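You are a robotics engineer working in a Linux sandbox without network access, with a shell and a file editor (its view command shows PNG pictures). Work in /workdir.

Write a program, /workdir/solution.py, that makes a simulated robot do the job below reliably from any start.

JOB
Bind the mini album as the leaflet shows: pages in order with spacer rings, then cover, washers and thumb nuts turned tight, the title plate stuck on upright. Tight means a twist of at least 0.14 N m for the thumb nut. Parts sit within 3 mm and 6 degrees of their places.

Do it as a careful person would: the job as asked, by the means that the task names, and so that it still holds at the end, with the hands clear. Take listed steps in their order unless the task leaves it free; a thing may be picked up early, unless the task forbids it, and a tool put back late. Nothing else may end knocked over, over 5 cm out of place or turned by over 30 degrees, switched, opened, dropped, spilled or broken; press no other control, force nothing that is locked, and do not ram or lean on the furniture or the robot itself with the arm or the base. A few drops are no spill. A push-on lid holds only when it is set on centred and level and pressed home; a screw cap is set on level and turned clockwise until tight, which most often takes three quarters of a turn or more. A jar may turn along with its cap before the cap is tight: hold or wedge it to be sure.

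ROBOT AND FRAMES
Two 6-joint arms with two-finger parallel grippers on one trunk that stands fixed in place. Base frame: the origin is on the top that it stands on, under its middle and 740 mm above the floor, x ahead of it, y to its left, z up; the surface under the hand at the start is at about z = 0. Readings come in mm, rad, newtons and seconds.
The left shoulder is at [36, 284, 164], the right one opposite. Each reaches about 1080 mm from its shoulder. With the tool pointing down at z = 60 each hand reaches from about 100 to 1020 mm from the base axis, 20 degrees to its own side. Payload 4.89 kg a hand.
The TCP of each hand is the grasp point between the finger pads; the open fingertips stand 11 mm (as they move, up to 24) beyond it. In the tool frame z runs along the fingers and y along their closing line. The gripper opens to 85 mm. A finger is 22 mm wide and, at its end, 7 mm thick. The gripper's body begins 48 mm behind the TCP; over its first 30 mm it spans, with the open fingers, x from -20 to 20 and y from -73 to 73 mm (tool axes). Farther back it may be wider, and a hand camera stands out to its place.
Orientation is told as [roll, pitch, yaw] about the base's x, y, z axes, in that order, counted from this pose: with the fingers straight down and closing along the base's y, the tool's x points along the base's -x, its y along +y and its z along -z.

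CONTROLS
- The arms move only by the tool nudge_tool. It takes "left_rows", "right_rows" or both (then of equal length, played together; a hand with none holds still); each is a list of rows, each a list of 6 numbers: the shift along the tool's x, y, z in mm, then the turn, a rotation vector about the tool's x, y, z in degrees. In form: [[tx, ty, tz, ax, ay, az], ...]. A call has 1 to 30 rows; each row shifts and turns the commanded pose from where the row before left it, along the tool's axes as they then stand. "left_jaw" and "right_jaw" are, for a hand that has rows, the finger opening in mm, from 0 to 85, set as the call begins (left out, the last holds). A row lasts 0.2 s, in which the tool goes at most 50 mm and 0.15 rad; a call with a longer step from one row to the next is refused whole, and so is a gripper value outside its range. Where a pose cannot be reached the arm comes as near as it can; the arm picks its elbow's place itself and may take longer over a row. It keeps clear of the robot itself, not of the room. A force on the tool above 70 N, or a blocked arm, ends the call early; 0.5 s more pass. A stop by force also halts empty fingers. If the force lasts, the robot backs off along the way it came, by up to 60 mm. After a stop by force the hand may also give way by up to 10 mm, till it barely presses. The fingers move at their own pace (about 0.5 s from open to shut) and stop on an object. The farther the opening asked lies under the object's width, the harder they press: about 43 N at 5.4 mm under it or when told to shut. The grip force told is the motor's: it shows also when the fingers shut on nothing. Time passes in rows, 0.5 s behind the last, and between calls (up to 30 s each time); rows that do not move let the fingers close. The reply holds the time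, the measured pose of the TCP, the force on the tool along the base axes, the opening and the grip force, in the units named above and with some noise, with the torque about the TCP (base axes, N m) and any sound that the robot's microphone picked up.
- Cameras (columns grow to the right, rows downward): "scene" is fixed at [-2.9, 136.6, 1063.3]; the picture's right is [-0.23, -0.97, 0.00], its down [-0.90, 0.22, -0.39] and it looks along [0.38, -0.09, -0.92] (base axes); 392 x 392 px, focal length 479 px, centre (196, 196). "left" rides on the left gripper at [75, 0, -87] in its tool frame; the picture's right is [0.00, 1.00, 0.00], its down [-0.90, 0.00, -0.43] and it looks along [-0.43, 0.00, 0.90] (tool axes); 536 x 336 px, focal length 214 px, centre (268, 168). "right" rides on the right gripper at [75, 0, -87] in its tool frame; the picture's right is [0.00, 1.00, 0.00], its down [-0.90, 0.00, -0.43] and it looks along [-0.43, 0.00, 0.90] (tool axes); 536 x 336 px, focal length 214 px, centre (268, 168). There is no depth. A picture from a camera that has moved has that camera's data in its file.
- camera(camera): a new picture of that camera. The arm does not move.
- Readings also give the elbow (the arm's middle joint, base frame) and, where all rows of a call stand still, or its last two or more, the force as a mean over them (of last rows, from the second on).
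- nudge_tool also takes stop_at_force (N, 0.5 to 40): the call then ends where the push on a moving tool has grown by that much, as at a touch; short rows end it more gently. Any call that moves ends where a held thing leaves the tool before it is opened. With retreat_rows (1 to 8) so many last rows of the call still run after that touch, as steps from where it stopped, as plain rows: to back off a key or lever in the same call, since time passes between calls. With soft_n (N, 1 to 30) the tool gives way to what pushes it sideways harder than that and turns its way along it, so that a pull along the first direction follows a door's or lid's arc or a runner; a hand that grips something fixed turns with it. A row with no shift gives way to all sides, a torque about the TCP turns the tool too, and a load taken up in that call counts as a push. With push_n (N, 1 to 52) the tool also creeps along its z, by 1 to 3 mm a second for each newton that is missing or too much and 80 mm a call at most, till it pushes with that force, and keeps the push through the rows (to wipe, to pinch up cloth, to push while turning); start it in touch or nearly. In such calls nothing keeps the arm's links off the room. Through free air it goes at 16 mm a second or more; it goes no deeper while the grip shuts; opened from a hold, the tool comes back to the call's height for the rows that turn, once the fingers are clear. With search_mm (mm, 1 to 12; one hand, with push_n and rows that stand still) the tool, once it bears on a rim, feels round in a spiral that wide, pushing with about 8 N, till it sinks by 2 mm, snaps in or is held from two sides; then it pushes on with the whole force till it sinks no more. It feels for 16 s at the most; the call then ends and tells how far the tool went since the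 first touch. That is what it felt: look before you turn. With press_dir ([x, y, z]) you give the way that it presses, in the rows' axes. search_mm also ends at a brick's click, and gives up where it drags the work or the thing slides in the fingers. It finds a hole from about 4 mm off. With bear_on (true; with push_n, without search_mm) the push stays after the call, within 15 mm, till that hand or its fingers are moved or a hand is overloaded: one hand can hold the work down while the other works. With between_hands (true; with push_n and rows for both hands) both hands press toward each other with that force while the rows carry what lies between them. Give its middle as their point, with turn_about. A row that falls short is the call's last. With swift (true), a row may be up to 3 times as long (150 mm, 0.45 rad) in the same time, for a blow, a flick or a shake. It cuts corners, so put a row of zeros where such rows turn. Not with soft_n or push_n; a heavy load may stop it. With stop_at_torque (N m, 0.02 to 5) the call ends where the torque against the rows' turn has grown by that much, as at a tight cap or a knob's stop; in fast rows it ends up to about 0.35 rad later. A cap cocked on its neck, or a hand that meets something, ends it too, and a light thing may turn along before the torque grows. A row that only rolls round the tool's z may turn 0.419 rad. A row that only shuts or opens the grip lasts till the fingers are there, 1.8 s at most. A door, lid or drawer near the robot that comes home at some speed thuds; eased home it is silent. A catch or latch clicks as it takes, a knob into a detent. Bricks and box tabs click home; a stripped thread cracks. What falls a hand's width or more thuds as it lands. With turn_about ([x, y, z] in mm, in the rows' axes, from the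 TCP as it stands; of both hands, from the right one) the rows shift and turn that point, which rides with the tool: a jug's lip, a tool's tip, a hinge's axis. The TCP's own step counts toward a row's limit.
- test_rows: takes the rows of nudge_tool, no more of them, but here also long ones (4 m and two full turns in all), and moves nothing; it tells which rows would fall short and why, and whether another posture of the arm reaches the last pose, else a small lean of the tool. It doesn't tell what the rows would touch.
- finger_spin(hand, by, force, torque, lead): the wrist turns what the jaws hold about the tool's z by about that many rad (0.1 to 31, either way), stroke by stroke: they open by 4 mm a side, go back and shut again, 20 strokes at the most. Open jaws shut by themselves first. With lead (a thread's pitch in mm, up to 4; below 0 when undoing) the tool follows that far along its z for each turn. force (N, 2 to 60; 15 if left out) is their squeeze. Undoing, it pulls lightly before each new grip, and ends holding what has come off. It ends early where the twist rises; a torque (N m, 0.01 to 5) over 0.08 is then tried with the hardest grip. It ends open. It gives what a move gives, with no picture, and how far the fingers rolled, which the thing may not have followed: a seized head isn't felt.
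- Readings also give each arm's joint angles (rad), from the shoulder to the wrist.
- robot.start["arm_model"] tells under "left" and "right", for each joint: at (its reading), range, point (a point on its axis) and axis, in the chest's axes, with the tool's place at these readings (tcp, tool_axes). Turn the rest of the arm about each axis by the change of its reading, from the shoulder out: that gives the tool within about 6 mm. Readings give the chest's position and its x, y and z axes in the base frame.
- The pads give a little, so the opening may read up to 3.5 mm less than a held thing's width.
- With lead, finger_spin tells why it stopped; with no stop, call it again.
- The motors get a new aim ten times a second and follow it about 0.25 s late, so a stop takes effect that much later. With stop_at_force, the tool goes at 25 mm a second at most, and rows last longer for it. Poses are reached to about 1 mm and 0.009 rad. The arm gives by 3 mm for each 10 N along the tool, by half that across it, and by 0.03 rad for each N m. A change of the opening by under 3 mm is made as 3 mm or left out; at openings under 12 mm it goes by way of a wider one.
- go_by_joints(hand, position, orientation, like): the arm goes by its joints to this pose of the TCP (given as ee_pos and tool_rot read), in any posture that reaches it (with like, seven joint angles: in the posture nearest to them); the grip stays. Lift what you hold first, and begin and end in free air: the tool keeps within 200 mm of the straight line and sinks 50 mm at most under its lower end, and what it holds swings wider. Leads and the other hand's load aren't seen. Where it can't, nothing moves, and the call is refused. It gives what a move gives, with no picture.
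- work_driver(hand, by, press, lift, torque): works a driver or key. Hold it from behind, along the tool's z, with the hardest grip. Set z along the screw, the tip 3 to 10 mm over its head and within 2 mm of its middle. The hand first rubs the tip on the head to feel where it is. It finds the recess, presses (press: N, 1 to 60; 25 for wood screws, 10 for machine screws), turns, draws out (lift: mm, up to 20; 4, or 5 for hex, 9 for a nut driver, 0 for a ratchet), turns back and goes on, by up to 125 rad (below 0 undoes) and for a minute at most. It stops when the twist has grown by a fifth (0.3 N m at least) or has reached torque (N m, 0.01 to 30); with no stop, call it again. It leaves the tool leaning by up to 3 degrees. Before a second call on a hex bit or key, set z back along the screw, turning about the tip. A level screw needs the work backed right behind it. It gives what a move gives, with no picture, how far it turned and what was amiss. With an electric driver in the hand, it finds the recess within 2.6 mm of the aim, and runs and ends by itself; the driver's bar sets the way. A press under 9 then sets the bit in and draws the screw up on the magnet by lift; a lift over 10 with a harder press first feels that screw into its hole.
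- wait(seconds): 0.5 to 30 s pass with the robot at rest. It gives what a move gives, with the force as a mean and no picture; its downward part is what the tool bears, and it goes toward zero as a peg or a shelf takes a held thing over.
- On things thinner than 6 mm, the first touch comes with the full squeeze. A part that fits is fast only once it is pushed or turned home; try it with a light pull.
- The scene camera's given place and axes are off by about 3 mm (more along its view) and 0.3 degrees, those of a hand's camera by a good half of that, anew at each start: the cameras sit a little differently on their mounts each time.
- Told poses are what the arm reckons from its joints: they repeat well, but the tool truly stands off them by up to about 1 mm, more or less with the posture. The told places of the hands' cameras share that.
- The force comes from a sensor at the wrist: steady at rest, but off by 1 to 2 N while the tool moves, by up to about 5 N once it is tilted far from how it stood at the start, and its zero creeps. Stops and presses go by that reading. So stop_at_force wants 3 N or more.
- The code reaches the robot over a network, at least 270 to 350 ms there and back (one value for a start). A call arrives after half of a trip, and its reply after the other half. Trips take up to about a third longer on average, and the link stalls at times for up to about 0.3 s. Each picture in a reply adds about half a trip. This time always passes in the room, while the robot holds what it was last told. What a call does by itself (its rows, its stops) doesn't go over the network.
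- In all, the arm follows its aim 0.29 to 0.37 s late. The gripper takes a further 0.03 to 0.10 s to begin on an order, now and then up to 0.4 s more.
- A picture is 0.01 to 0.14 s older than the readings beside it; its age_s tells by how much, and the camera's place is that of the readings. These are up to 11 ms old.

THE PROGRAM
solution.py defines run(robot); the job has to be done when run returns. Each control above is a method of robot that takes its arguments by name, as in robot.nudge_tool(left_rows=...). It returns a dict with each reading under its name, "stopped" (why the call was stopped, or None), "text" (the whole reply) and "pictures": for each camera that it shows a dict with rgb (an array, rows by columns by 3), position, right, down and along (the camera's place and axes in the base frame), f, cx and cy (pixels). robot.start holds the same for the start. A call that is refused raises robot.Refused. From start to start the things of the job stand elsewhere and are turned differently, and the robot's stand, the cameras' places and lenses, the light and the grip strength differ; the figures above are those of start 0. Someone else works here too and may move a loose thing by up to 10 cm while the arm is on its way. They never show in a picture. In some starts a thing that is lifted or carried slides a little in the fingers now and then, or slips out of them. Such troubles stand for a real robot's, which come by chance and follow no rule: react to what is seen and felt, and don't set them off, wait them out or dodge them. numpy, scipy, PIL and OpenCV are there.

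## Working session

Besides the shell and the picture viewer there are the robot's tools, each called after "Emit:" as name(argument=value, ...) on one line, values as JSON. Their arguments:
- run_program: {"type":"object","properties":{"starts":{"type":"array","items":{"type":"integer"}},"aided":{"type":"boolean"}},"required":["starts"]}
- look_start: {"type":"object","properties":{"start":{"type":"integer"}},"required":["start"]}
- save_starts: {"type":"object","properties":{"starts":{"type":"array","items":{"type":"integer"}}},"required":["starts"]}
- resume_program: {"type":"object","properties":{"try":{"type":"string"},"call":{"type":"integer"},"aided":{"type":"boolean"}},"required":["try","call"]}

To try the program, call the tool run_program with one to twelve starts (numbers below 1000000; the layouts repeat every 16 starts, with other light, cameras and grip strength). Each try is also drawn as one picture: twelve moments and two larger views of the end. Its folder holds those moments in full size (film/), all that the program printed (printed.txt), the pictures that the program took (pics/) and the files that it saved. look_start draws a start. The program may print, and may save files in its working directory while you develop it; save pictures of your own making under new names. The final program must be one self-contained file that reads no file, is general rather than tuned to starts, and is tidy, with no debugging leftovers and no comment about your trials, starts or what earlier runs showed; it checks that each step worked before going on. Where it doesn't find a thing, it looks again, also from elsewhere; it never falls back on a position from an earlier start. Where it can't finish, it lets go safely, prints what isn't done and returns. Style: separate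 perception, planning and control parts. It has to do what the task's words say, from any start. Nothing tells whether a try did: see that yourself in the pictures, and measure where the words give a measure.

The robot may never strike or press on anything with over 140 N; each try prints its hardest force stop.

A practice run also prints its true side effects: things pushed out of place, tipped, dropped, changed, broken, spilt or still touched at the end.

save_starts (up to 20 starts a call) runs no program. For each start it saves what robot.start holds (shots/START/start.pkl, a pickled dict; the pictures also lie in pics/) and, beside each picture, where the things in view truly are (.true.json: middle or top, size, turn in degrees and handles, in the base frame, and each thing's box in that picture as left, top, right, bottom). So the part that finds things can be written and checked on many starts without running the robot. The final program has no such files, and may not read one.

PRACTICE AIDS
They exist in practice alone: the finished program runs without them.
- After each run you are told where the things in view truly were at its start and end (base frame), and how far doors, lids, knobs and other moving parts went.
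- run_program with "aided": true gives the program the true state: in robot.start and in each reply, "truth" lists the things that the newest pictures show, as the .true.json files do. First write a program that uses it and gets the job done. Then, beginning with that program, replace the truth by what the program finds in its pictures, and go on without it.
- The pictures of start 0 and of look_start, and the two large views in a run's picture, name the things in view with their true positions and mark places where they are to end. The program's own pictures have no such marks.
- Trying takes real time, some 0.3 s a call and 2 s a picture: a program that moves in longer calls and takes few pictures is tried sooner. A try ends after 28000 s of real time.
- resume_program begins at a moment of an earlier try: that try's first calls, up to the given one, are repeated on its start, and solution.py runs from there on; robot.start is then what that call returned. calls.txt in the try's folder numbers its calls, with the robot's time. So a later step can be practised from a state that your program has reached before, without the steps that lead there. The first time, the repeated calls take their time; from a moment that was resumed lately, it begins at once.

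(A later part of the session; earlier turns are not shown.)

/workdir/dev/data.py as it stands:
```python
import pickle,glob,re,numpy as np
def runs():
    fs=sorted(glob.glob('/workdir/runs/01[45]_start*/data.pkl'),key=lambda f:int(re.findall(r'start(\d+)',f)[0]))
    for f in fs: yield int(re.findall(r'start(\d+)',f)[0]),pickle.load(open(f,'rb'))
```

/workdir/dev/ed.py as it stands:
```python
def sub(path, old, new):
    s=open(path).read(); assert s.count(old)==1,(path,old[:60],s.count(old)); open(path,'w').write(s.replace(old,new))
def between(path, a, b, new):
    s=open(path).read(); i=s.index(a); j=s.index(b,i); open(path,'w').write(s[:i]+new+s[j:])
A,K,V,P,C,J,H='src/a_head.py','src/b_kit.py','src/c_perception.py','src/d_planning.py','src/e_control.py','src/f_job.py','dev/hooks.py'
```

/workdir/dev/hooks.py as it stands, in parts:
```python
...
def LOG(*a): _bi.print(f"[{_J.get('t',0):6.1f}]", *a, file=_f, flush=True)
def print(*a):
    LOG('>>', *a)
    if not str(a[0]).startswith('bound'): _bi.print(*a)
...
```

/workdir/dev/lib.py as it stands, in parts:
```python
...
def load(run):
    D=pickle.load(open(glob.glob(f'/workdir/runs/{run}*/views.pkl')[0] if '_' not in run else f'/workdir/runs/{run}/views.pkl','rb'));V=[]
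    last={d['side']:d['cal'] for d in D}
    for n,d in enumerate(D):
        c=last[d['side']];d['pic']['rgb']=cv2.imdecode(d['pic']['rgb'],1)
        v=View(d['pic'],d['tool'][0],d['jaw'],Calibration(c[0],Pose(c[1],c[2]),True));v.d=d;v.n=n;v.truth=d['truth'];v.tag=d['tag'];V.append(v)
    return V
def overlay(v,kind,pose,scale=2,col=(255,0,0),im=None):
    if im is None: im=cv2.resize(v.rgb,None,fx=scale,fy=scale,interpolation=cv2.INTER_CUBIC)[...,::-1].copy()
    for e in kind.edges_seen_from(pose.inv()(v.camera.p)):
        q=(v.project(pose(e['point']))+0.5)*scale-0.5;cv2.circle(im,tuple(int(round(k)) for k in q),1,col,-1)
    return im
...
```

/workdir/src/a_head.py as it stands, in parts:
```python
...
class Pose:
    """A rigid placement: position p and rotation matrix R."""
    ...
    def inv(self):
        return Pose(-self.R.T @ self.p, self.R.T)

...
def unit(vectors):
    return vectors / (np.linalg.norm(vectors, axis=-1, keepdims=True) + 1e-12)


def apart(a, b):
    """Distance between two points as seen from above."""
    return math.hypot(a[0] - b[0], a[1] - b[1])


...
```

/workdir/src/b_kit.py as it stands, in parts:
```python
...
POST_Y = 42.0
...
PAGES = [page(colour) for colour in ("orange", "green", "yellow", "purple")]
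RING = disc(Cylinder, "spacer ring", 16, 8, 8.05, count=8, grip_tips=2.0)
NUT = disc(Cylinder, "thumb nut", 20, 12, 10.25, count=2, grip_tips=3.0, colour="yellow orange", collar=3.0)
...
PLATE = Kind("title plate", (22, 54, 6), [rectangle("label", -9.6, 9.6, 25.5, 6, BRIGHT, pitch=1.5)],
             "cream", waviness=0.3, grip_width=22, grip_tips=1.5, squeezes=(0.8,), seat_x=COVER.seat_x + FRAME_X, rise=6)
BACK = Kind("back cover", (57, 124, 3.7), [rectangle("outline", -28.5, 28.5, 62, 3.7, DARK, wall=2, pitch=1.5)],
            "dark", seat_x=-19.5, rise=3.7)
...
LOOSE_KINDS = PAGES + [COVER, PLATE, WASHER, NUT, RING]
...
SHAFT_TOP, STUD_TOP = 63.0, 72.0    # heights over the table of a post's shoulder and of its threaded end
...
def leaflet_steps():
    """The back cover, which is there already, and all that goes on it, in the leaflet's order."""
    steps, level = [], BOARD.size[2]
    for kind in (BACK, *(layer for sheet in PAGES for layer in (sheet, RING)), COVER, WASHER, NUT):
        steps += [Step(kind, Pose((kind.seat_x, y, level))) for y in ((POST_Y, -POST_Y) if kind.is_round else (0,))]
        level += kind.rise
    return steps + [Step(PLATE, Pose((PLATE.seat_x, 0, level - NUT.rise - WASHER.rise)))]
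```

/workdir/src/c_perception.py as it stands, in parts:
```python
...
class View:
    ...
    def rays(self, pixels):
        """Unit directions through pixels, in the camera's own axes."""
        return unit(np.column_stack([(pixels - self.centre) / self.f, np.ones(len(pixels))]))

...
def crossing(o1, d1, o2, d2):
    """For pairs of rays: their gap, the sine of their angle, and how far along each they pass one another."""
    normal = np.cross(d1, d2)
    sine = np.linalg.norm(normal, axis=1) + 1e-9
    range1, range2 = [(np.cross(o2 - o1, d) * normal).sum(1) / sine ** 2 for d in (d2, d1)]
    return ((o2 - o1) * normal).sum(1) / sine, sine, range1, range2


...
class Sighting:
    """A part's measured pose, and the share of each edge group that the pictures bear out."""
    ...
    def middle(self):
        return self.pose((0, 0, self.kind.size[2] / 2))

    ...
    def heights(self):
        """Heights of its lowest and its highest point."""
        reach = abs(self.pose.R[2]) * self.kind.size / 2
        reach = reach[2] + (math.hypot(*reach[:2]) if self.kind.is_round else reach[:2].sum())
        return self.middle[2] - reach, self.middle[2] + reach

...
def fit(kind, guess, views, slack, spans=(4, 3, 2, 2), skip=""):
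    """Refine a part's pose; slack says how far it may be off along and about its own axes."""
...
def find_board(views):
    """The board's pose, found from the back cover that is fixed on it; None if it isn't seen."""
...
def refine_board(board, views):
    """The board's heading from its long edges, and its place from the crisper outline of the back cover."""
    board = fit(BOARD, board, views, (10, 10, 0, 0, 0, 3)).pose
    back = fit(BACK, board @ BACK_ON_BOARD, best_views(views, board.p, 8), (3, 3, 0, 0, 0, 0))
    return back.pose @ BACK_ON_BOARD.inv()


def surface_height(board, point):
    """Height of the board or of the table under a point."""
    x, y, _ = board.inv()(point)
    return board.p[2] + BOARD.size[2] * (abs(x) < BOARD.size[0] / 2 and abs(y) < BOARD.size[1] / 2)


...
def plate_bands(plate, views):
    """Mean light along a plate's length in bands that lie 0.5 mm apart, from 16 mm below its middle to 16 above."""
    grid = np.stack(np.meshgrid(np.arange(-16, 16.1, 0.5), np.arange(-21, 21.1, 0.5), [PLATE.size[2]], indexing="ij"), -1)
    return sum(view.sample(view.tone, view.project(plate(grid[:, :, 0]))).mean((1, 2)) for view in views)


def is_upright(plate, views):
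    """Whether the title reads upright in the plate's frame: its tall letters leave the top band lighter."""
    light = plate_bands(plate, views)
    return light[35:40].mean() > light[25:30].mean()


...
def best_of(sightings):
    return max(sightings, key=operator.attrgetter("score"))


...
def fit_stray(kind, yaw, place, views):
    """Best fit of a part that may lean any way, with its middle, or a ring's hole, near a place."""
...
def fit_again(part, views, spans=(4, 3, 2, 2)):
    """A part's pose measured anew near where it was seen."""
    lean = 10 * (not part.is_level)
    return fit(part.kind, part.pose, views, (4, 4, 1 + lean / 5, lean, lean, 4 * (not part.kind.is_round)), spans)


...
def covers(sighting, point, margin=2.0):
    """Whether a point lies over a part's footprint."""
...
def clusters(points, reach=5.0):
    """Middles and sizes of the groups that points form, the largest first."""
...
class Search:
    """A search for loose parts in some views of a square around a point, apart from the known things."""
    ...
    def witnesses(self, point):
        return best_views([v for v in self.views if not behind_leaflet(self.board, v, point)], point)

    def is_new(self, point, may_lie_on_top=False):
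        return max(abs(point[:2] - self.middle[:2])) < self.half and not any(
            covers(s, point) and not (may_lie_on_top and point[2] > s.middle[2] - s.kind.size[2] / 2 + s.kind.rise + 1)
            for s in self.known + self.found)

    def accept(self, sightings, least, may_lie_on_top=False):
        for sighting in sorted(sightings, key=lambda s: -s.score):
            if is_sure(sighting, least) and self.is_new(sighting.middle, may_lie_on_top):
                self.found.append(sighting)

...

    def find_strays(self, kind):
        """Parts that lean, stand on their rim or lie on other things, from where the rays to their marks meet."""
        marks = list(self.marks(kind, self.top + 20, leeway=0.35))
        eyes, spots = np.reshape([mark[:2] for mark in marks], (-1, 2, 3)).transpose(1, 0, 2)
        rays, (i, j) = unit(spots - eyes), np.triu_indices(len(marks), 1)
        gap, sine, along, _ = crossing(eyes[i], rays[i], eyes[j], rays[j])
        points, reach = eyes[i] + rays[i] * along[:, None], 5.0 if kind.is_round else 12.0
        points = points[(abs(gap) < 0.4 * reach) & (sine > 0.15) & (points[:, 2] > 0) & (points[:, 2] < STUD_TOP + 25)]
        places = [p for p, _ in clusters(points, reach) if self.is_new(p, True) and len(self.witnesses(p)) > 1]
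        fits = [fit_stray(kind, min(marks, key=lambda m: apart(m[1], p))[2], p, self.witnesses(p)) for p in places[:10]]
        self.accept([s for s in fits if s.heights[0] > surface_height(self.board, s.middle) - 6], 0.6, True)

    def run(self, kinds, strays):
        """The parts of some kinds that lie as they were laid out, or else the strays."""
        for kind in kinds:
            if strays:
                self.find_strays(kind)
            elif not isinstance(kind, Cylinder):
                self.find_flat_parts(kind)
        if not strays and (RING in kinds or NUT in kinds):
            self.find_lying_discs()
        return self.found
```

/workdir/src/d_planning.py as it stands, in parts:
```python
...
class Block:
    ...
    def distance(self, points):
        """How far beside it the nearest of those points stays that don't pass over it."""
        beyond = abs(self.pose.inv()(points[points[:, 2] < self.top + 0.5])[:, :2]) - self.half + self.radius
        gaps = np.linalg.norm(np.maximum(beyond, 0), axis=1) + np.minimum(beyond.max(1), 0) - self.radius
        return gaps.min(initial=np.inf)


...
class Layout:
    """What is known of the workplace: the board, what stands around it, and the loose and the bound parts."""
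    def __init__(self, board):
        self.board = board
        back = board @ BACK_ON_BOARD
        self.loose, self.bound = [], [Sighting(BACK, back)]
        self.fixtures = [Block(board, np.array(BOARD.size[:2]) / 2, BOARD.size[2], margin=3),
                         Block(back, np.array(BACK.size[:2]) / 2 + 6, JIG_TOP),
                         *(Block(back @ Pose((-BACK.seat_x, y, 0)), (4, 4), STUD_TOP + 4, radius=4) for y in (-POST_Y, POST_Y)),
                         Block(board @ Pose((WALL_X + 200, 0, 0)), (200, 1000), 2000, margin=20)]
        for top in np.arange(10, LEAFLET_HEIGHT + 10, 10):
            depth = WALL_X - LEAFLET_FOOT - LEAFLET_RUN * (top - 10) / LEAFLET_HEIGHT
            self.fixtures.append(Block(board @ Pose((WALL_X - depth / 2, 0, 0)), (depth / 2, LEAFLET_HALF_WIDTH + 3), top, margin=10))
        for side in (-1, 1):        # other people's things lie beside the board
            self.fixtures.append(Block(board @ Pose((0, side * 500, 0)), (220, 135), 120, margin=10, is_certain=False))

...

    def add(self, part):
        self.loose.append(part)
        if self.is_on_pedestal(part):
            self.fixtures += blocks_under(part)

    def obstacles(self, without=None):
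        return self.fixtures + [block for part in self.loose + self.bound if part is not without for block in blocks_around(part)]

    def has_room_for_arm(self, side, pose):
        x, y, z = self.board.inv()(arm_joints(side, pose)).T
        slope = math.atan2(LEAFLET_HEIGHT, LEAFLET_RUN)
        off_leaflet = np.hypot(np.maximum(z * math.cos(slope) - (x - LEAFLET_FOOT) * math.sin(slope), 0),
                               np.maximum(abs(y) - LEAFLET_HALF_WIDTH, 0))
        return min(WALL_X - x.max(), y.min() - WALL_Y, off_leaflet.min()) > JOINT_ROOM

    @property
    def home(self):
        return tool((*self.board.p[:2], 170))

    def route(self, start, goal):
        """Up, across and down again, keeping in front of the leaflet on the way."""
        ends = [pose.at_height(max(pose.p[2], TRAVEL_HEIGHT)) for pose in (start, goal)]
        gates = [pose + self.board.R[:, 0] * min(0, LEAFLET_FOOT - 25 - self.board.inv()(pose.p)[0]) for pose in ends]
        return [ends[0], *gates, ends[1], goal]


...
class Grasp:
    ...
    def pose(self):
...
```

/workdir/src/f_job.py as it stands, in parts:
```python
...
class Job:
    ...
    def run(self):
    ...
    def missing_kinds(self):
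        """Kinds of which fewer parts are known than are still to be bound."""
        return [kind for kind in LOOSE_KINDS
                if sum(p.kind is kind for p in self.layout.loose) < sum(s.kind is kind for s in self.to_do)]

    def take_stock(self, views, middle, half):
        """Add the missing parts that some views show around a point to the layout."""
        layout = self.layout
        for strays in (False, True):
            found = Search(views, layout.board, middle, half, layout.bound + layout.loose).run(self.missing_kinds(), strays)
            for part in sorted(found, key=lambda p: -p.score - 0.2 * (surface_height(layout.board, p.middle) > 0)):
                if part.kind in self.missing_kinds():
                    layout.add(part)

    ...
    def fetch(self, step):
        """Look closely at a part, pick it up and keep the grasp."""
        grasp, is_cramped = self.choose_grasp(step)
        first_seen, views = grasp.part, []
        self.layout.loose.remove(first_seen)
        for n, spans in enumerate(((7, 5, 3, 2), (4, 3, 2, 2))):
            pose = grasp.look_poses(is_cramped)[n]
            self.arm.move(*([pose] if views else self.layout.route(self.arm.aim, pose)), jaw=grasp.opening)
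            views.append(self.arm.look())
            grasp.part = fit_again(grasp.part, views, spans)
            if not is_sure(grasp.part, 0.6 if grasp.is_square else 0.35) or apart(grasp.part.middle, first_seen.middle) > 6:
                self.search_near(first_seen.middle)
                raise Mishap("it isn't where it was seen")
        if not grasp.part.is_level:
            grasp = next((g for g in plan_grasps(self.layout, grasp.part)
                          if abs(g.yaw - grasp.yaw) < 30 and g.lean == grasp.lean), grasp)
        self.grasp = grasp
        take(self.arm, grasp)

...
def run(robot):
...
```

```bash
cd /workdir && cat > dev/t8.py <<'EOF'
exec(open('/workdir/dev/lib.py').read())
from multiprocessing import Pool
def one(run):
    cv2.setNumThreads(1)
    V=load(run)
    S=[v for v in V[:next(i for i,v in enumerate(V) if v.tag=='view_album')]]
    board=refine_board(find_board(S[:1]) or find_board(S),S)
    lay=Layout(board)
    known=Search(S,board,board.p,450,lay.bound).run(LOOSE_KINDS,False)
    T={}
    for v in S:
        for t in v.truth or []:
            if t['name']=='spacer ring': T[tuple(np.round(t['centre']))]=t
    miss=[t for c,t in T.items() if all(apart(c,k.middle)>6 for k in known)]
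    out=[run,[(t['centre'],t['foot_top_z']) for t in miss]]
    se=Search(S,board,board.p,450,lay.bound+known)
    for z in (5,12,20):
        marks=list(se.marks(RING,se.top+z,0.35))
        eyes, spots = np.reshape([mark[:2] for mark in marks], (-1, 2, 3)).transpose(1, 0, 2)
        rays, (i, j) = unit(spots - eyes), np.triu_indices(len(marks), 1)
        gap, sine, along, _ = crossing(eyes[i], rays[i], eyes[j], rays[j])
        points= eyes[i] + rays[i] * along[:, None]
        points = points[(abs(gap) < 2) & (sine > 0.15) & (points[:, 2] > 0) & (points[:, 2] < STUD_TOP + 25)]
        pl=[(p,n) for p,n in clusters(points,5.) if se.is_new(p,True) and len(se.witnesses(p))>1]
        out.append((z,len(marks),len(pl),[int(n) for p,n in pl[:12]],[(r,int(n),p.round().tolist(),round(fit_stray(RING,0,p,se.witnesses(p)).score,2)) for r,(p,n) in enumerate(pl) for t in miss if np.linalg.norm(p-t['centre'])<10]))
    return out
with Pool(2) as p:
    for o in p.imap(one,sys.argv[1:]):
        for l in o: print(l)
EOF
time python dev/t8.py 039_start22 039_start25 039_start31 039_start21
```

```text
039_start22
[([183.0, 81.0, 8.0], [0.0, 16.0])]
(5, 383, 151, [15, 13, 13, 13, 13, 13, 13, 12, 12, 12, 8, 7], [(11, 7, [184.0, 75.0, 4.0], 0.34), (112, 1, [180.0, 80.0, 12.0], 0.89), (137, 1, [191.0, 83.0, 8.0], 0.57)])
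(12, 395, 151, [15, 13, 13, 13, 13, 13, 13, 12, 12, 12, 9, 9], [(11, 9, [186.0, 75.0, 5.0], 0.29), (110, 1, [181.0, 81.0, 11.0], 0.9)])
(20, 408, 149, [15, 13, 13, 13, 13, 12, 12, 12, 12, 9, 9, 8], [(10, 9, [186.0, 74.0, 6.0], 0.29), (109, 1, [180.0, 81.0, 11.0], 0.89)])
039_start25
[([131.0, 28.0, 8.0], [-1.0, 16.0])]
(5, 419, 161, [21, 20, 15, 15, 14, 14, 14, 14, 13, 13, 10, 9], [(23, 4, [135.0, 30.0, 8.0], 0.7), (109, 1, [135.0, 23.0, 6.0], 0.68)])
(12, 429, 172, [20, 15, 14, 14, 14, 14, 14, 13, 10, 9, 9, 9], [(26, 3, [135.0, 29.0, 9.0], 0.7), (120, 1, [135.0, 23.0, 6.0], 0.63), (122, 1, [134.0, 33.0, 5.0], 0.7)])
(20, 437, 150, [20, 16, 14, 14, 14, 14, 14, 13, 10, 9, 9, 9], [(22, 4, [134.0, 30.0, 8.0], 0.7), (104, 1, [135.0, 23.0, 5.0], 0.69)])
039_start31
[([185.0, 276.0, 8.0], [-1.0, 18.0])]
(5, 442, 190, [22, 19, 13, 13, 13, 13, 13, 13, 12, 9, 9, 7], [(11, 7, [187.0, 268.0, 6.0], 0.49), (18, 5, [194.0, 275.0, 9.0], 0.8), (25, 3, [182.0, 276.0, 12.0], 0.8)])
(12, 447, 172, [22, 19, 13, 13, 13, 13, 13, 13, 13, 12, 9, 8], [(12, 7, [187.0, 268.0, 6.0], 0.47), (20, 5, [194.0, 274.0, 10.0], 0.76), (27, 3, [182.0, 276.0, 13.0], 0.82)])
(20, 464, 184, [19, 13, 13, 13, 13, 13, 13, 13, 12, 12, 9, 9], [(17, 6, [187.0, 269.0, 6.0], 0.65), (24, 5, [194.0, 274.0, 9.0], 0.8), (31, 3, [182.0, 277.0, 12.0], 0.8)])
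039_start21
[([132.0, 219.0, 8.0], [-1.0, 16.0])]
(5, 578, 244, [19, 17, 13, 13, 13, 13, 13, 13, 13, 13, 12, 7], [(11, 7, [136.0, 212.0, 2.0], 0.36), (13, 6, [131.0, 219.0, 11.0], 0.75)])
(12, 592, 237, [19, 17, 13, 13, 13, 13, 13, 13, 13, 11, 11, 9], [(14, 9, [136.0, 212.0, 3.0], 0.43), (18, 6, [131.0, 219.0, 11.0], 0.88)])
(20, 592, 216, [19, 15, 13, 13, 13, 13, 13, 13, 13, 11, 9, 9], [(9, 11, [136.0, 211.0, 3.0], 0.77), (39, 3, [131.0, 219.0, 11.0], 0.76)])
real	0m25.817s
user	0m45.947s
sys	0m3.935s
```

```bash
cd /workdir && cat > /tmp/e1.py <<'EOF'
import sys; sys.path.insert(0,'dev')
from ed import *
between(V,'    def find_strays(self, kind):','    def run(self, kinds, strays):','''    def is_explained(self, eye, spot):
        """Whether a line of sight meets the middle or a hole of a known part."""
        marks = np.concatenate([s.landmarks for s in self.known + self.found])
        return np.linalg.norm(np.cross(marks - eye, unit(spot - eye)), axis=1).min() < 4.5

    def find_strays(self, kind):
        """Parts that lean, stand on their rim or lie on other things, from where the rays to their marks meet."""
        marks = [mark for mark in self.marks(kind, self.top + 10, leeway=0.35) if not self.is_explained(*mark[:2])]
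        eyes, spots = np.reshape([mark[:2] for mark in marks], (-1, 2, 3)).transpose(1, 0, 2)
        rays, (i, j) = unit(spots - eyes), np.triu_indices(len(marks), 1)
        gap, sine, along, _ = crossing(eyes[i], rays[i], eyes[j], rays[j])
        points, reach = eyes[i] + rays[i] * along[:, None], 5.0 if kind.is_round else 12.0
        points = points[(abs(gap) < 0.4 * reach) & (sine > 0.15) & (points[:, 2] > 0) & (points[:, 2] < STUD_TOP + 25)]
        groups = sorted(clusters(points, reach), key=lambda group: group[0][2] / 8 - group[1])
        places = [p for p, _ in groups if self.is_new(p, True) and len(self.witnesses(p)) > 1][:40 if kind.is_round else 8]
        fits = [fit_stray(kind, min(marks, key=lambda m: apart(m[1], p))[2], p, self.witnesses(p)) for p in places]
        self.accept([s for s in fits if s.heights[0] > surface_height(self.board, s.middle) - 6], 0.6, True)

''')
sub(V,'''    @property
    def score(self):''','''    @property
    def landmarks(self):
        """The middle of its top, and of a page's holes."""
        holes = [(-self.kind.seat_x, y, self.kind.rise) for y in (-POST_Y, POST_Y) if self.kind in PAGES]
        return self.pose([(0, 0, self.kind.size[2]), *holes])

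    @property
    def score(self):''')
EOF
python /tmp/e1.py && cat > dev/t8.py <<'EOF'
exec(open('/workdir/dev/lib.py').read())
from multiprocessing import Pool
def one(run):
    cv2.setNumThreads(1)
    V=load(run)
    S=[v for v in V[:next(i for i,v in enumerate(V) if v.tag=='view_album')]]
    board=refine_board(find_board(S[:1]) or find_board(S),S)
    lay=Layout(board)
    known=Search(S,board,board.p,450,lay.bound).run(LOOSE_KINDS,False)
    T={}
    for v in S:
        for t in v.truth or []:
            if t['name']=='spacer ring': T[tuple(np.round(t['centre']))]=t
    miss=[t for c,t in T.items() if all(apart(c,k.middle)>6 for k in known)]
    out=[run,[(t['centre'],t['foot_top_z']) for t in miss]]
    se=Search(S,board,board.p,450,lay.bound+known)
    for z in (10,):
        marks=[m for m in se.marks(RING,se.top+z,0.35) if not se.is_explained(*m[:2])]
        eyes, spots = np.reshape([mark[:2] for mark in marks], (-1, 2, 3)).transpose(1, 0, 2)
        rays, (i, j) = unit(spots - eyes), np.triu_indices(len(marks), 1)
        gap, sine, along, _ = crossing(eyes[i], rays[i], eyes[j], rays[j])
        points= eyes[i] + rays[i] * along[:, None]
        points = points[(abs(gap) < 2) & (sine > 0.15) & (points[:, 2] > 0) & (points[:, 2] < STUD_TOP + 25)]
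        pl=[(p,n) for p,n in sorted(clusters(points,5.),key=lambda g:g[0][2]/8-g[1]) if se.is_new(p,True) and len(se.witnesses(p))>1]
        out.append((z,len(marks),len(pl),[(int(n),*map(int,p)) for p,n in pl[:12]],[(r,int(n),p.round().tolist(),round(fit_stray(RING,0,p,se.witnesses(p)).score,2)) for r,(p,n) in enumerate(pl) for t in miss if np.linalg.norm(p-t['centre'])<10]))
    t=time.time();se.find_strays(RING);out.append((round(time.time()-t),[(p.middle.round(1).tolist(),round(p.score,2),int(p.pose.tilt)) for p in se.found]))
    return out
with Pool(2) as p:
    for o in p.imap(one,sys.argv[1:]):
        for l in o: print(l)
EOF
time python dev/t8.py 039_start22 039_start25 039_start31 039_start21
```

```text
039_start22
[([183.0, 81.0, 8.0], [0.0, 16.0])]
(10, 315, 115, [(15, 469, 264, 26), (13, 366, -227, 26), (13, 366, -200, 26), (13, 366, -185, 26), (13, 366, -212, 26), (13, 363, -192, 26), (13, 363, -219, 27), (12, 363, -246, 26), (12, 366, -253, 26), (12, 366, -239, 26), (9, 185, 74, 5), (8, 470, 318, 25)], [(10, 9, [186.0, 75.0, 5.0], 0.32), (24, 1, [192.0, 82.0, 9.0], 0.57), (27, 1, [180.0, 81.0, 11.0], 0.89)])
(14, [([182.9, 81.0, 7.1], 0.89, 40), ([429.8, -347.5, 6.8], 0.68, 57), ([413.8, -351.6, 6.4], 0.67, 48), ([464.3, 263.0, 25.9], 0.66, 69)])
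039_start25
[([131.0, 28.0, 8.0], [-1.0, 16.0])]
(10, 355, 134, [(21, 316, -185, 26), (20, 314, -192, 26), (14, 316, -200, 25), (14, 313, -220, 25), (14, 316, -226, 26), (14, 316, -212, 26), (14, 316, -239, 26), (13, 316, -253, 25), (13, 314, -246, 26), (10, 419, 264, 27), (10, 410, 261, 27), (9, 419, 318, 27)], [(16, 2, [133.0, 31.0, 6.0], 0.7), (19, 1, [136.0, 23.0, 7.0], 0.64), (26, 1, [135.0, 29.0, 11.0], 0.7)])
(14, [([129.6, 28.5, 7.5], 0.7, 79)])
039_start31
[([185.0, 276.0, 8.0], [-1.0, 18.0])]
(10, 369, 152, [(19, 366, -135, 27), (18, 470, 314, 26), (13, 366, -150, 26), (13, 366, -204, 26), (13, 363, -170, 26), (13, 366, -177, 27), (13, 366, -189, 27), (13, 366, -162, 27), (12, 369, 345, 24), (8, 186, 268, 5), (9, 363, -143, 26), (9, 363, -197, 26)], [(9, 8, [187.0, 268.0, 6.0], 0.7), (13, 4, [194.0, 274.0, 10.0], 0.8), (18, 3, [182.0, 276.0, 12.0], 0.8)])
(13, [([184.7, 275.9, 7.8], 0.8, 48)])
039_start21
[([132.0, 219.0, 8.0], [-1.0, 16.0])]
(10, 494, 169, [(19, 317, -135, 26), (15, 407, 313, 25), (12, 135, 212, 2), (13, 317, -150, 25), (13, 314, -169, 25), (13, 317, -177, 25), (13, 317, -204, 26), (13, 317, -162, 26), (13, 314, -196, 26), (13, 317, -189, 26), (12, 320, 346, 22), (10, 422, 315, 22)], [(2, 12, [135.0, 212.0, 3.0], 0.49), (13, 6, [131.0, 219.0, 12.0], 0.75)])
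(12, [([132.7, 219.2, 5.4], 0.75, 42)])
real	0m46.934s
user	1m26.426s
sys	0m4.160s
```

```bash
cd /workdir && cat dev/hooks.py | head -120; grep -h "fit_again" runs/039_start{21,22,25,31}/log.txt | grep -v "tilt 0" | head -30
```

```text
# ---- development hooks ----
import pickle as _pk, builtins as _bi, traceback as _tb, time as _time
np.set_printoptions(suppress=True, linewidth=250, precision=2)
_f = open('log.txt', 'w'); _D = []; _J = {}
def LOG(*a): _bi.print(f"[{_J.get('t',0):6.1f}]", *a, file=_f, flush=True)
def print(*a):
    LOG('>>', *a)
    if not str(a[0]).startswith('bound'): _bi.print(*a)
def _extra(o): return [l[:110] for l in o['text'].split('\n') if not l.startswith(('time_s', 'left', 'right', 'chest', 'hardest', 'stops so'))]
def _state(a): return f"{a.side[0]} p{a.pose.p} aim{a.aim.p} yaw {a.pose.yaw:.1f} F{a.reading('ft_force')} Tz {a.reading('torque')[2]} w {a.opening} g {a.reading('grip_force')}"
def _wrap(owner, name, after):
    old = getattr(owner, name) if owner else globals()[name]
    def new(*a, **k):
        r = old(*a, **k); after(r, *a, **k); return r
    setattr(owner, name, new) if owner else globals().__setitem__(name, new)
def _look(self):
    o = self.robot.camera(camera=self.side); p = o['pictures'][self.side]
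    v = View(p, self.pose.p, self.opening, self.calibration); v.truth = o.get('truth', []); v.n = len(_D)
    c = self.calibration
    _D.append(dict(side=self.side, pic=p, truth=v.truth, jaw=self.opening, tool=(self.pose.p, self.pose.R), t=_J.get('t'), cal=(c.shift, c.mount.p, c.mount.R), tag=_tb.extract_stack()[-2].name))
    if c.done and np.abs(v.tcp - v.tool.p).max() > 0.8: LOG('shift', v.n, v.tcp - v.tool.p)
    return v
Arm.look = _look
def _played(r, a, rows, jaw=None, **k):
    _J['t'] = a.reply['time_s']; e = [l for l in _extra(a.reply) if 'as much' not in l]
    if e: LOG('   text', _state(a), e)
_wrap(Arm, 'play', _played)
_wrap(Arm, 'lower', lambda r, a, z, **k: r and LOG(f'   touch to {z:.1f}', _state(a)))
_wrap(Arm, 'push', lambda r, a, rows, f: LOG(f'   push {f}', _state(a)))
_wrap(Arm, 'bear_down', lambda r, a, d: LOG(f'   bear {r}', _state(a)))
_wrap(Arm, 'spin', lambda r, a, p, h: LOG('   spin', r))
_wrap(Arm, 'weigh', lambda r, a: LOG('   weigh', r))
_wrap(None, 'take', lambda r, a, g: LOG('   took', g.part.kind.name, f'shift {g.shift}', _state(a), 'want', g.pose.p))
_wrap(None, 'calibrate', lambda r, V: LOG('calibrate', r, len(V), V[0].calibration.shift, V[0].calibration.mount.p, np.degrees(spin_vector(V[0].calibration.mount.R))))
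def _true(V, p):
    T = [t for v in V[-1:] for t in v.truth if np.linalg.norm(np.array(t['centre']) - p) < 9]
    return [(t['name'][-4:], t['centre'], t['yaw'], t['tilt']) for t in T]
def _s(s): return f"{s.kind.name} {s.middle} yaw {s.pose.yaw:.1f} tilt {s.pose.tilt:.0f} { {k: round(v, 2) for k, v in sorted(s.shares.items())} } seen {s.seen:.1f}"
_wrap(None, 'fit_again', lambda r, p, V, *a: LOG(f'   again #{V[-1].n}', _s(r), 'moved', r.middle - p.middle, _true(V, r.middle)))
def _inhand(r, k, h, v):
    _D[v.n]['hold'] = (k.name, h.p, h.R)
    LOG(f'   inhand #{v.n}', k.name, r.pose.p - h.p, f'{np.degrees(spin_vector(h.R.T @ r.pose.R))[2]:.2f}', {k: round(v, 2) for k, v in r.shares.items()}, f'{r.seen:.2f}', (v.tool @ r.pose)((0, 0, k.size[2] / 2)), _true([v], (v.tool @ h).p))
_wrap(None, 'fit_in_hand', _inhand)
_fit = fit
def fit(kind, guess, views, slack, spans=(4, 3, 2, 2), skip=""):
    r = _fit(kind, guess, views, slack, spans, skip)
    if skip:
        LOG(f'   seated #{views[-1].n}', _s(r), 'off', r.pose.p - guess.p, _true(views, r.middle))
        _D[views[-1].n].setdefault('seated', []).append((kind.name, guess.p, guess.R))
    return r
_wrap(Job, 'take_stock', lambda r, j, *a: LOG('stock', [(p.kind.name[-4:], *map(int, p.middle), round(p.score, 2), int(p.pose.tilt)) for p in j.layout.loose], 'missing', [k.name for k in j.missing_kinds()]))
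_wrap(None, 'twist', lambda r, a, p, t: LOG('   twist', t, r, f'turned {30 - a.aim.yaw:.0f}'))
_run = run
def run(robot):
    try: _run(robot)
    except Exception:
        LOG(_tb.format_exc()); raise
    finally:
        for d in _D: d['pic'] = dict(d['pic'], rgb=cv2.imencode('.png', np.uint8(d['pic']['rgb']))[1])
        _pk.dump(_D, open('views.pkl', 'wb')); LOG('end, cpu', _time.process_time())


class _Proxy:
    """Counts and logs the calls."""
    def __init__(self, robot): self._r = robot; self.n = _J.get('call0', 0); self.f = open('full.txt', 'w')
    def __getattr__(self, name):
        x = getattr(self._r, name)
        if name in ('start', 'Refused'): return x
        def call(**k):
            self.n += 1
            try: o = x(**k)
            except Exception as e:
                LOG('refused', name, str(e)[:200]); raise
            s = k.get('hand') or ('left' if 'left_rows' in k else 'right' if 'right_rows' in k else None)
            if name == 'test_rows':
                if 'every row is in reach' not in o['text']: _bi.print(self.n, 'test', s, o['text'][:200].replace('\n', ' '), file=self.f)
            elif s:
                _bi.print(self.n, o['time_s'], name[:6], s[0], len(k.get(s + '_rows', [])), {a: b for a, b in k.items() if 'rows' not in a and a != 'hand'}, o[s + '_ee_pos'], o[s + '_tool_rot'], o[s + '_ft_force'], o[s + '_gripper_width'], o[s + '_grip_force'], [l[:70] for l in _extra(o)], file=self.f, flush=True)
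            return o
        return call
def _plain(o, memo):
    if id(o) in memo: return ('ref', id(o))
    if isinstance(o, Kind): return ('kind', o.name)
    if isinstance(o, _Proxy): return ('robot',)
    if isinstance(o, (list, tuple)): return ('seq', type(o).__name__, [_plain(x, memo) for x in o])
    if isinstance(o, dict): return ('dict', {k: _plain(x, memo) for k, x in o.items() if k not in ('pictures', 'truth', 'arm_model')})
    if type(o).__name__ in globals() and hasattr(o, '__dict__') and type(o).__module__ == Pose.__module__:
        memo[id(o)] = o; return ('obj', id(o), type(o).__name__, {k: _plain(x, memo) for k, x in o.__dict__.items()})
    return ('raw', o)
def _unplain(d, memo, robot):
    t = d[0]
    if t == 'ref': return memo[d[1]]
    if t == 'kind': return next(k for k in LOOSE_KINDS + [BACK, BOARD] if k.name == d[1])
    if t == 'robot': return robot
    if t == 'seq': return (list if d[1] == 'list' else tuple)(_unplain(x, memo, robot) for x in d[2])
    if t == 'dict': return {k: _unplain(x, memo, robot) for k, x in d[1].items()}
    if t == 'raw': return d[1]
    o = memo[d[1]] = object.__new__(globals()[d[2]])
    for k, x in d[3].items(): setattr(o, k, _unplain(x, memo, robot))
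    return o
_S = {}
def _checkpoint(name):
    old = getattr(Job, name)
    def new(j, *a):
        n = j.arm.robot.n; _S[n] = _plain(j, {}); LOG(f'== {name} call {n}', *a)
        _pk.dump(_S, open('states.pkl', 'wb'))
        return old(j, *a)
    setattr(Job, name, new)
for _n in ('bind', 'recover'): _checkpoint(_n)
_init = Job.__init__
def _job_init(j, robot):
    if '_RESUME' in globals():
        import base64, zlib
        _J['call0'], d = _pk.loads(zlib.decompress(base64.b64decode(_RESUME)))
        p = _Proxy(robot); _init(j, p) if 'left_ee_pos' in robot.start else None
        old = _unplain(d, {}, p).__dict__
        j.__dict__.update(old)
        if '_FIX' in globals(): _FIX(j)
```

```bash
cd /workdir && grep -h "again" runs/039_start{21,22,25,31,29}/log.txt | grep -v "tilt 0 " | cut -c1-230 | head -30; grep -n "stock" runs/039_start29/log.txt | cut -c1-260; grep -n "==" runs/039_start29/log.txt | tail -12
```

```text
[ 920.9]    again #105 spacer ring [132.1  219.04   6.85] yaw -137.9 tilt 33 {'hole': 1.0, 'rim': 0.94} seen 1.0 moved [-0.28  0.19  0.3 ] [('ring', [132.0, 219.0, 7.0], 158.0, 32)]
[ 923.0]    again #106 spacer ring [131.97 219.14   7.84] yaw -138.0 tilt 33 {'hole': 1.0, 'rim': 0.84} seen 2.0 moved [-0.14  0.1   0.99] [('ring', [132.0, 219.0, 7.0], 158.0, 32)]
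[ 614.3]    again #73 spacer ring [182.86  81.19   6.7 ] yaw -176.9 tilt 38 {'hole': 0.67, 'rim': 0.56} seen 1.0 moved [-0.06  0.22 -0.5 ] [('ring', [183.0, 81.0, 8.0], 6.0, 37)]
[ 616.4]    again #74 spacer ring [182.72  81.02   7.49] yaw -178.1 tilt 37 {'hole': 1.0, 'rim': 0.89} seen 2.0 moved [-0.14 -0.17  0.79] [('ring', [183.0, 81.0, 8.0], 6.0, 37)]
[ 674.8]    again #86 spacer ring [131.78  28.84   8.63] yaw 1.0 tilt 81 {'rim': 0.79} seen 0.8 moved [2.17 0.38 1.14] [('ring', [131.0, 28.0, 8.0], -90.0, 90)]
[ 677.0]    again #87 spacer ring [132.06  28.88   6.3 ] yaw 2.3 tilt 82 {'hole': 0.67, 'rim': 0.59} seen 2.1 moved [ 0.28  0.05 -2.34] [('ring', [131.0, 28.0, 8.0], -90.0, 90)]
[ 733.0]    again #101 spacer ring [185.39 274.89   5.27] yaw 150.4 tilt 51 {'hole': 1.0, 'rim': 0.59} seen 1.3 moved [ 0.72 -0.98 -2.58] [('ring', [185.0, 276.0, 8.0], -162.0, 44)]
[ 735.0]    again #102 spacer ring [184.39 275.13   7.27] yaw 148.3 tilt 45 {'hole': 1.0, 'rim': 0.84} seen 2.0 moved [-1.    0.23  2.  ] [('ring', [185.0, 276.0, 8.0], -162.0, 44)]
[1211.6]    again #154 thumb nut [427.28 168.7   16.87] yaw -172.5 tilt 83 {'rim': 0.43} seen 0.8 moved [ 0.93  0.26 -0.75] [(' nut', [426.0, 168.0, 19.0], -86.0, 90)]
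[1386.4]    again #195 thumb nut [425.63 170.69  16.63] yaw -168.7 tilt 84 {'rim': 0.41} seen 0.8 moved [-0.76  2.75 -1.07] [(' nut', [426.0, 168.0, 19.0], -86.0, 90)]
2:[  60.5] stock [('sher', 460, -139, 17, 0.98, 0), ('ring', 351, 88, 11, 0.98, 0), ('ring', 256, 152, 11, 0.94, 0), ('ring', 204, 197, 12, 0.94, 0), ('ring', 390, -139, 11, 0.94, 0), ('ring', 354, -138, 11, 0.93, 0), ('sher', 459, 110, 16, 0.9, 0), ('over', 4
119:[ 478.2] stock [('sher', 460, -139, 17, 0.98, 0), ('sher', 459, 110, 16, 0.9, 0), ('over', 471, -269, 16, 0.89, 0), (' nut', 428, 153, 13, 0.87, 0), ('late', 369, 238, 18, 0.84, 0), ('ring', 321, 307, 11, 0.83, 0), ('page', 266, -270, 22, 0.81, 0), ('ring'
262:[1083.7] stock [('late', 369, 238, 18, 0.84, 0)] missing ['thumb nut']
263:[1142.7] stock [('late', 369, 238, 18, 0.84, 0)] missing ['thumb nut']
264:[1199.7] stock [('late', 369, 238, 18, 0.84, 0), (' nut', 426, 168, 17, 0.61, 88)] missing []
266:[1240.8] stock [('late', 369, 238, 18, 0.84, 0)] missing ['thumb nut']
275:[1315.7] stock [('late', 369, 238, 18, 0.84, 0)] missing ['thumb nut']
276:[1375.9] stock [('late', 369, 238, 18, 0.84, 0), (' nut', 426, 167, 17, 0.68, 88)] missing []
278:[1415.5] stock [('late', 369, 238, 18, 0.84, 0)] missing ['thumb nut']
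287:[1490.0] stock [('late', 369, 238, 18, 0.84, 0)] missing ['thumb nut']
288:[1548.4] stock [('late', 369, 238, 18, 0.84, 0)] missing ['thumb nut']
142:[ 538.4] == bind call 309 purple page at 44 mm
154:[ 586.6] == bind call 333 spacer ring on the left post at 47 mm
167:[ 627.7] == bind call 357 spacer ring on the right post at 47 mm
182:[ 672.8] == bind call 381 cover at 55 mm
195:[ 721.9] == bind call 407 washer on the left post at 59 mm
212:[ 766.7] == bind call 432 washer on the right post at 59 mm
227:[ 808.0] == bind call 457 thumb nut on the left post at 62 mm
247:[1014.8] == bind call 495 thumb nut on the right post at 62 mm
252:[1028.5] == recover call 503 thumb nut on the right post at 62 mm
255:[1033.8] == recover call 506 thumb nut on the right post at 62 mm
268:[1240.8] == recover call 659 thumb nut on the right post at 62 mm
280:[1415.5] == recover call 787 thumb nut on the right post at 62 mm
```

```bash
cd /workdir && cat > /tmp/e1.py <<'EOF'
import sys; sys.path.insert(0,'dev')
from ed import *
between(V,'    def is_new(self, point, may_lie_on_top=False):','    def accept(','''    def is_new(self, point, may_lie_on_top=False):
        return max(abs(point[:2] - self.middle[:2])) < self.half and not any(
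            covers(s, point) and not (may_lie_on_top and point[2] > s.top_at(point) + 0.5) for s in self.known + self.found)

''')
sub(V,'''    @property
    def landmarks(self):''','''    def top_at(self, point):
        """Height of its upper face at a point over it."""
        x, y, _ = self.pose.inv()(point)
        tops = [c for middle, a, b, c in self.kind.boxes if abs(x - middle) < a / 2 + 2 and abs(y) < b / 2 + 2]
        return self.pose((x, y, max(tops)))[2] if tops else self.heights[1]

    @property
    def landmarks(self):''')
sub(V,"- 6], 0.6, True)","- 6],\n                    0.78 if kind is PLATE else 0.6, True)")
EOF
python /tmp/e1.py; cat > dev/t9.py <<'EOF'
exec(open('/workdir/dev/lib.py').read())
V=load('039_start29')
S=[v for v in V[:next(i for i,v in enumerate(V) if v.tag=='view_album')]]
board=refine_board(find_board(S[:1]) or find_board(S),S)
print([(v.n,v.tag[:6]) for v in V[108:160]])
lay=Layout(board);album=lay.bound[0].pose@leaflet_steps()[0].seat.inv()
bound=[Sighting(s.kind,album@s.seat) for s in leaflet_steps()[:-2]]
true=np.array([426,168,18.5])
groups=[];cur=[]
for v in V[110:160]:
    if v.tag=='look_from': cur.append(v)
    elif cur: groups.append(cur);cur=[]
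print([(g[0].n,g[-1].n) for g in groups])
for a,b in eval(sys.argv[1]):
    W=V[a:b+1];t=time.time()
    for strays in (False,True):
        f=Search(W,board,board.p,480,bound).run([NUT],strays)
        print(a,b,strays,round(time.time()-t),[(p.kind.name,p.middle.round(1).tolist(),round(p.score,2),int(p.pose.tilt),p.pose.R[:,2].round(2).tolist()) for p in f])
    if f:
        p=best_of(f);q=fit_again(p,[V[154]],(7,5,3,2));print(q.middle,q.shares,q.pose.R[:,2]);
        cv2.imwrite('view/show.png',overlay(V[154],NUT,q.pose,3))
EOF
python dev/t9.py "[]"
```

```text
[(108, 'checke'), (109, 'view_a'), (110, 'view_a'), (111, 'fetch'), (112, 'fetch'), (113, 'view_a'), (114, 'view_a'), (115, 'look_f'), (116, 'look_f'), (117, 'look_f'), (118, 'look_f'), (119, 'look_f'), (120, 'look_f'), (121, 'look_f'), (122, 'look_f'), (123, 'look_f'), (124, 'look_f'), (125, 'look_f'), (126, 'look_f'), (127, 'look_f'), (128, 'look_f'), (129, 'look_f'), (130, 'look_f'), (131, 'look_f'), (132, 'look_f'), (133, 'look_f'), (134, 'look_f'), (135, 'look_f'), (136, 'look_f'), (137, 'look_f'), (138, 'look_f'), (139, 'look_f'), (140, 'look_f'), (141, 'look_f'), (142, 'look_f'), (143, 'look_f'), (144, 'look_f'), (145, 'look_f'), (146, 'look_f'), (147, 'look_f'), (148, 'look_f'), (149, 'look_f'), (150, 'look_f'), (151, 'look_f'), (152, 'look_f'), (153, 'look_f'), (154, 'fetch'), (155, 'look_f'), (156, 'look_f'), (157, 'look_f'), (158, 'look_f'), (159, 'look_f')]
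[(115, 153)]
```

```bash
cd /workdir && python dev/t9.py "[(117,123),(124,138),(139,153),(155,160)]"
```

```text
[(108, 'checke'), (109, 'view_a'), (110, 'view_a'), (111, 'fetch'), (112, 'fetch'), (113, 'view_a'), (114, 'view_a'), (115, 'look_f'), (116, 'look_f'), (117, 'look_f'), (118, 'look_f'), (119, 'look_f'), (120, 'look_f'), (121, 'look_f'), (122, 'look_f'), (123, 'look_f'), (124, 'look_f'), (125, 'look_f'), (126, 'look_f'), (127, 'look_f'), (128, 'look_f'), (129, 'look_f'), (130, 'look_f'), (131, 'look_f'), (132, 'look_f'), (133, 'look_f'), (134, 'look_f'), (135, 'look_f'), (136, 'look_f'), (137, 'look_f'), (138, 'look_f'), (139, 'look_f'), (140, 'look_f'), (141, 'look_f'), (142, 'look_f'), (143, 'look_f'), (144, 'look_f'), (145, 'look_f'), (146, 'look_f'), (147, 'look_f'), (148, 'look_f'), (149, 'look_f'), (150, 'look_f'), (151, 'look_f'), (152, 'look_f'), (153, 'look_f'), (154, 'fetch'), (155, 'look_f'), (156, 'look_f'), (157, 'look_f'), (158, 'look_f'), (159, 'look_f')]
[(115, 153)]
117 123 False 1 []
117 123 True 2 [('thumb nut', [426.6, 167.6, 16.7], 0.68, 90, [-1.0, -0.08, -0.01])]
[427.59 168.66  16.62] {'rim': 0.6486486486486487} [-0.99 -0.1  -0.11]
124 138 False 2 []
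124 138 True 3 [('thumb nut', [426.5, 167.9, 17.6], 0.86, 90, [-1.0, -0.05, -0.0])]
[427.59 168.58  17.03] {'rim': 0.5428571428571428} [-0.99 -0.08 -0.12]
139 153 False 2 []
139 153 True 3 [('thumb nut', [426.8, 168.8, 17.6], 0.69, 92, [-1.0, -0.05, -0.05])]
[427.49 168.58  17.61] {'rim': 0.6486486486486487} [-0.99 -0.09 -0.12]
155 160 False 1 []
155 160 True 2 []
```

View /workdir/view/show.png

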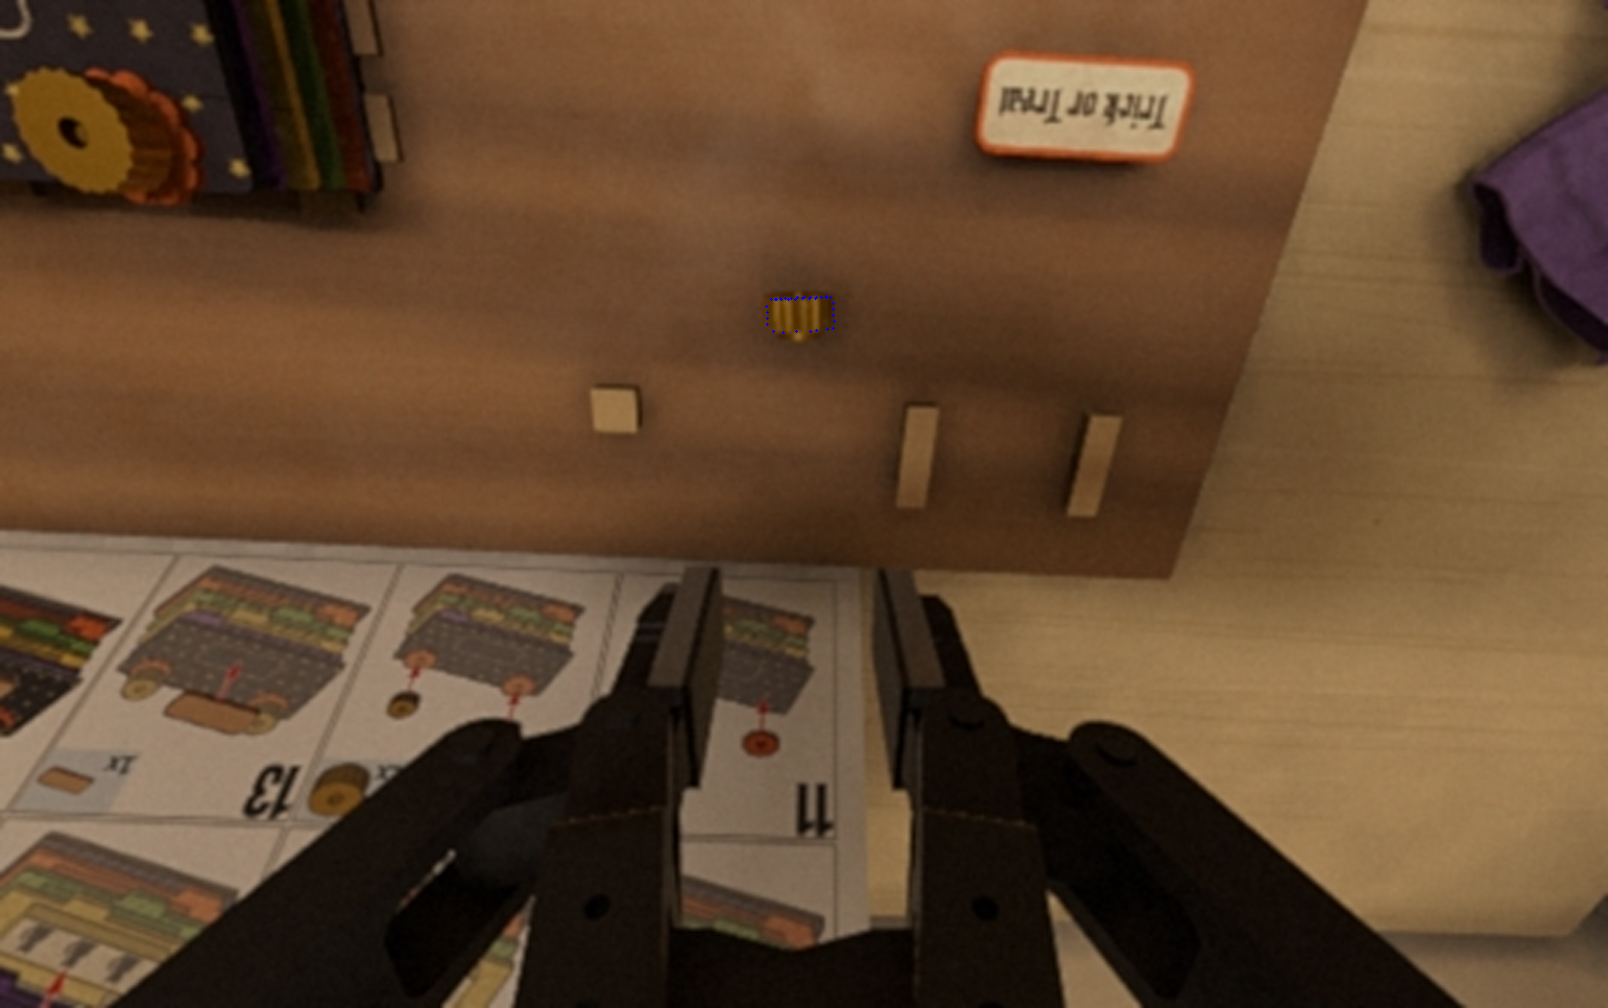

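```bash
cd /workdir && cat > dev/t10.py <<'EOF'
exec(open('/workdir/dev/lib.py').read())
for run,ns in (('039_start21',(153,154)),('039_start26',(116,117)),('039_start17',(147,148)),('039_start19',None),('039_start20',None),('039_start27',None),('039_start23',None)):
    V=load(run)
    if ns is None: ns=[v.n for v in V if any(s[0]=='title plate' for s in v.d.get('seated',[]))][-1:]; ns=(ns[0]-1,ns[0])
    W=[V[n] for n in ns];s=[s for s in W[-1].d['seated'] if s[0]=='title plate'][0]
    p=fit(PLATE,Pose(s[1],s[2]),W,(2,2,1,0,0,2));l=plate_bands(p.pose,W)
    print(run,round(p.score,2),round(l[18:47].mean()/l[:4].mean(),2),is_upright(p.pose,W))
EOF
python dev/t10.py; python dev/t7.py 039_start16 039_start17 039_start20 039_start23 039_start26 039_start27
```

```text
039_start21 0.88 3.94 True
039_start26 0.63 0.64 True
039_start17 0.73 0.73 False
039_start19 1.0 3.01 True
039_start20 1.0 3.89 True
039_start27 0.87 3.36 True
039_start23 1.0 3.85 True
039_start16 18 (was 18) 11s/61s missing [] tilted [] extra []
039_start17 18 (was 18) 13s/58s missing [] tilted [] extra []
039_start20 18 (was 18) 14s/61s missing [] tilted [] extra []
039_start23 18 (was 18) 18s/67s missing [] tilted [] extra [('ring', 7, 250, 7, 0.75, 49), ('ring', 127, -453, 38, 0.7, 75)]
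039_start26 18 (was 18) 9s/34s missing [] tilted [] extra [('ring', 313, -332, 37, 0.63, 74), ('ring', 430, -298, 5, 0.63, 58)]
039_start27 18 (was 18) 7s/33s missing [] tilted [] extra []
```

```bash
cd /workdir && cat > /tmp/e1.py <<'EOF'
import sys; sys.path.insert(0,'dev')
from ed import *
sub(P,'''        self.loose, self.bound = [], [Sighting(BACK, back)]
''','''        self.loose, self.bound = [], [Sighting(BACK, back)]
        self.doubted = []       # places where a close look didn't bear out a sighting
''')
sub(P,'''    def add(self, part):''','''    def is_plausible(self, part):
        """Whether something known bears a part, and close looks haven't belied it there twice."""
        foot = np.array([(*part.middle[:2], part.heights[0] - 5)])
        is_borne = foot[0, 2] < 0 or any(b.is_certain and b.distance(foot) < part.kind.size[1] / 2 for b in self.obstacles())
        return is_borne and sum(apart(part.middle, place) < 6 for place in self.doubted) < 2

    def add(self, part):''')
sub(J,'''                if part.kind in self.missing_kinds():
                    layout.add(part)''','''                if part.kind in self.missing_kinds() and (not strays or layout.is_plausible(part)):
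                    layout.add(part)''')
sub(J,'''0.6 if grasp.is_square else 0.35) or apart(grasp.part.middle, first_seen.middle) > 6:
''','''0.6 if grasp.is_square else 0.45) or apart(grasp.part.middle, first_seen.middle) > 6:
                self.layout.doubted.append(first_seen.middle)
''')
EOF
python /tmp/e1.py; cat dev/mkresume.py; sed -n '120,140p' dev/hooks.py; cat build.sh
cat > dev/fixold.py <<'EOF'

def _FIX(job):
    old = job.layout
    if not hasattr(old, 'bound'):
        new = job.layout = Layout(old.board)
        new.loose = old.loose
        new.fixtures += [b for b in old.fixtures if b.top < 20 and b.margin == 5]
        steps = leaflet_steps()
        new.bound += [Sighting(s.kind, job.album @ s.seat) for s in steps[1:len(steps) - len(job.to_do)]]
        job.is_offered = False
        if job.grasp and not hasattr(job.grasp, 'floor'): LOG('old grasp', job.grasp.__dict__.keys())
    job.layout.__dict__.setdefault('doubted', [])
    if '_FIX2' in globals(): _FIX2(job)
EOF
python dev/mkresume.py 039_start29 506 && ./build.sh dev dev/resume.py dev/fixold.py; ls runs | tail -5
```

```text
import sys,pickle,base64,zlib
S=pickle.load(open(f'/workdir/runs/{sys.argv[1]}/states.pkl','rb'));n=int(sys.argv[2])
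open('/workdir/dev/resume.py','w').write('\n_RESUME = %r\n'%base64.b64encode(zlib.compress(pickle.dumps((n,S[n])))))
        if '_FIX' in globals(): _FIX(j)
    else: _init(j, _Proxy(robot))
Job.__init__ = _job_init
#!/bin/bash
# ./build.sh [dev [extra files]]
cd /workdir; cat src/[a-z]_*.py > solution.py
if [ "$1" = dev ]; then shift; cat dev/hooks.py "$@" >> solution.py; fi
python -c "import ast;ast.parse(open('solution.py').read())" && wc -l solution.py
1797 solution.py
039_start29
039_start31
040_start17
041_start17
042_start29
```

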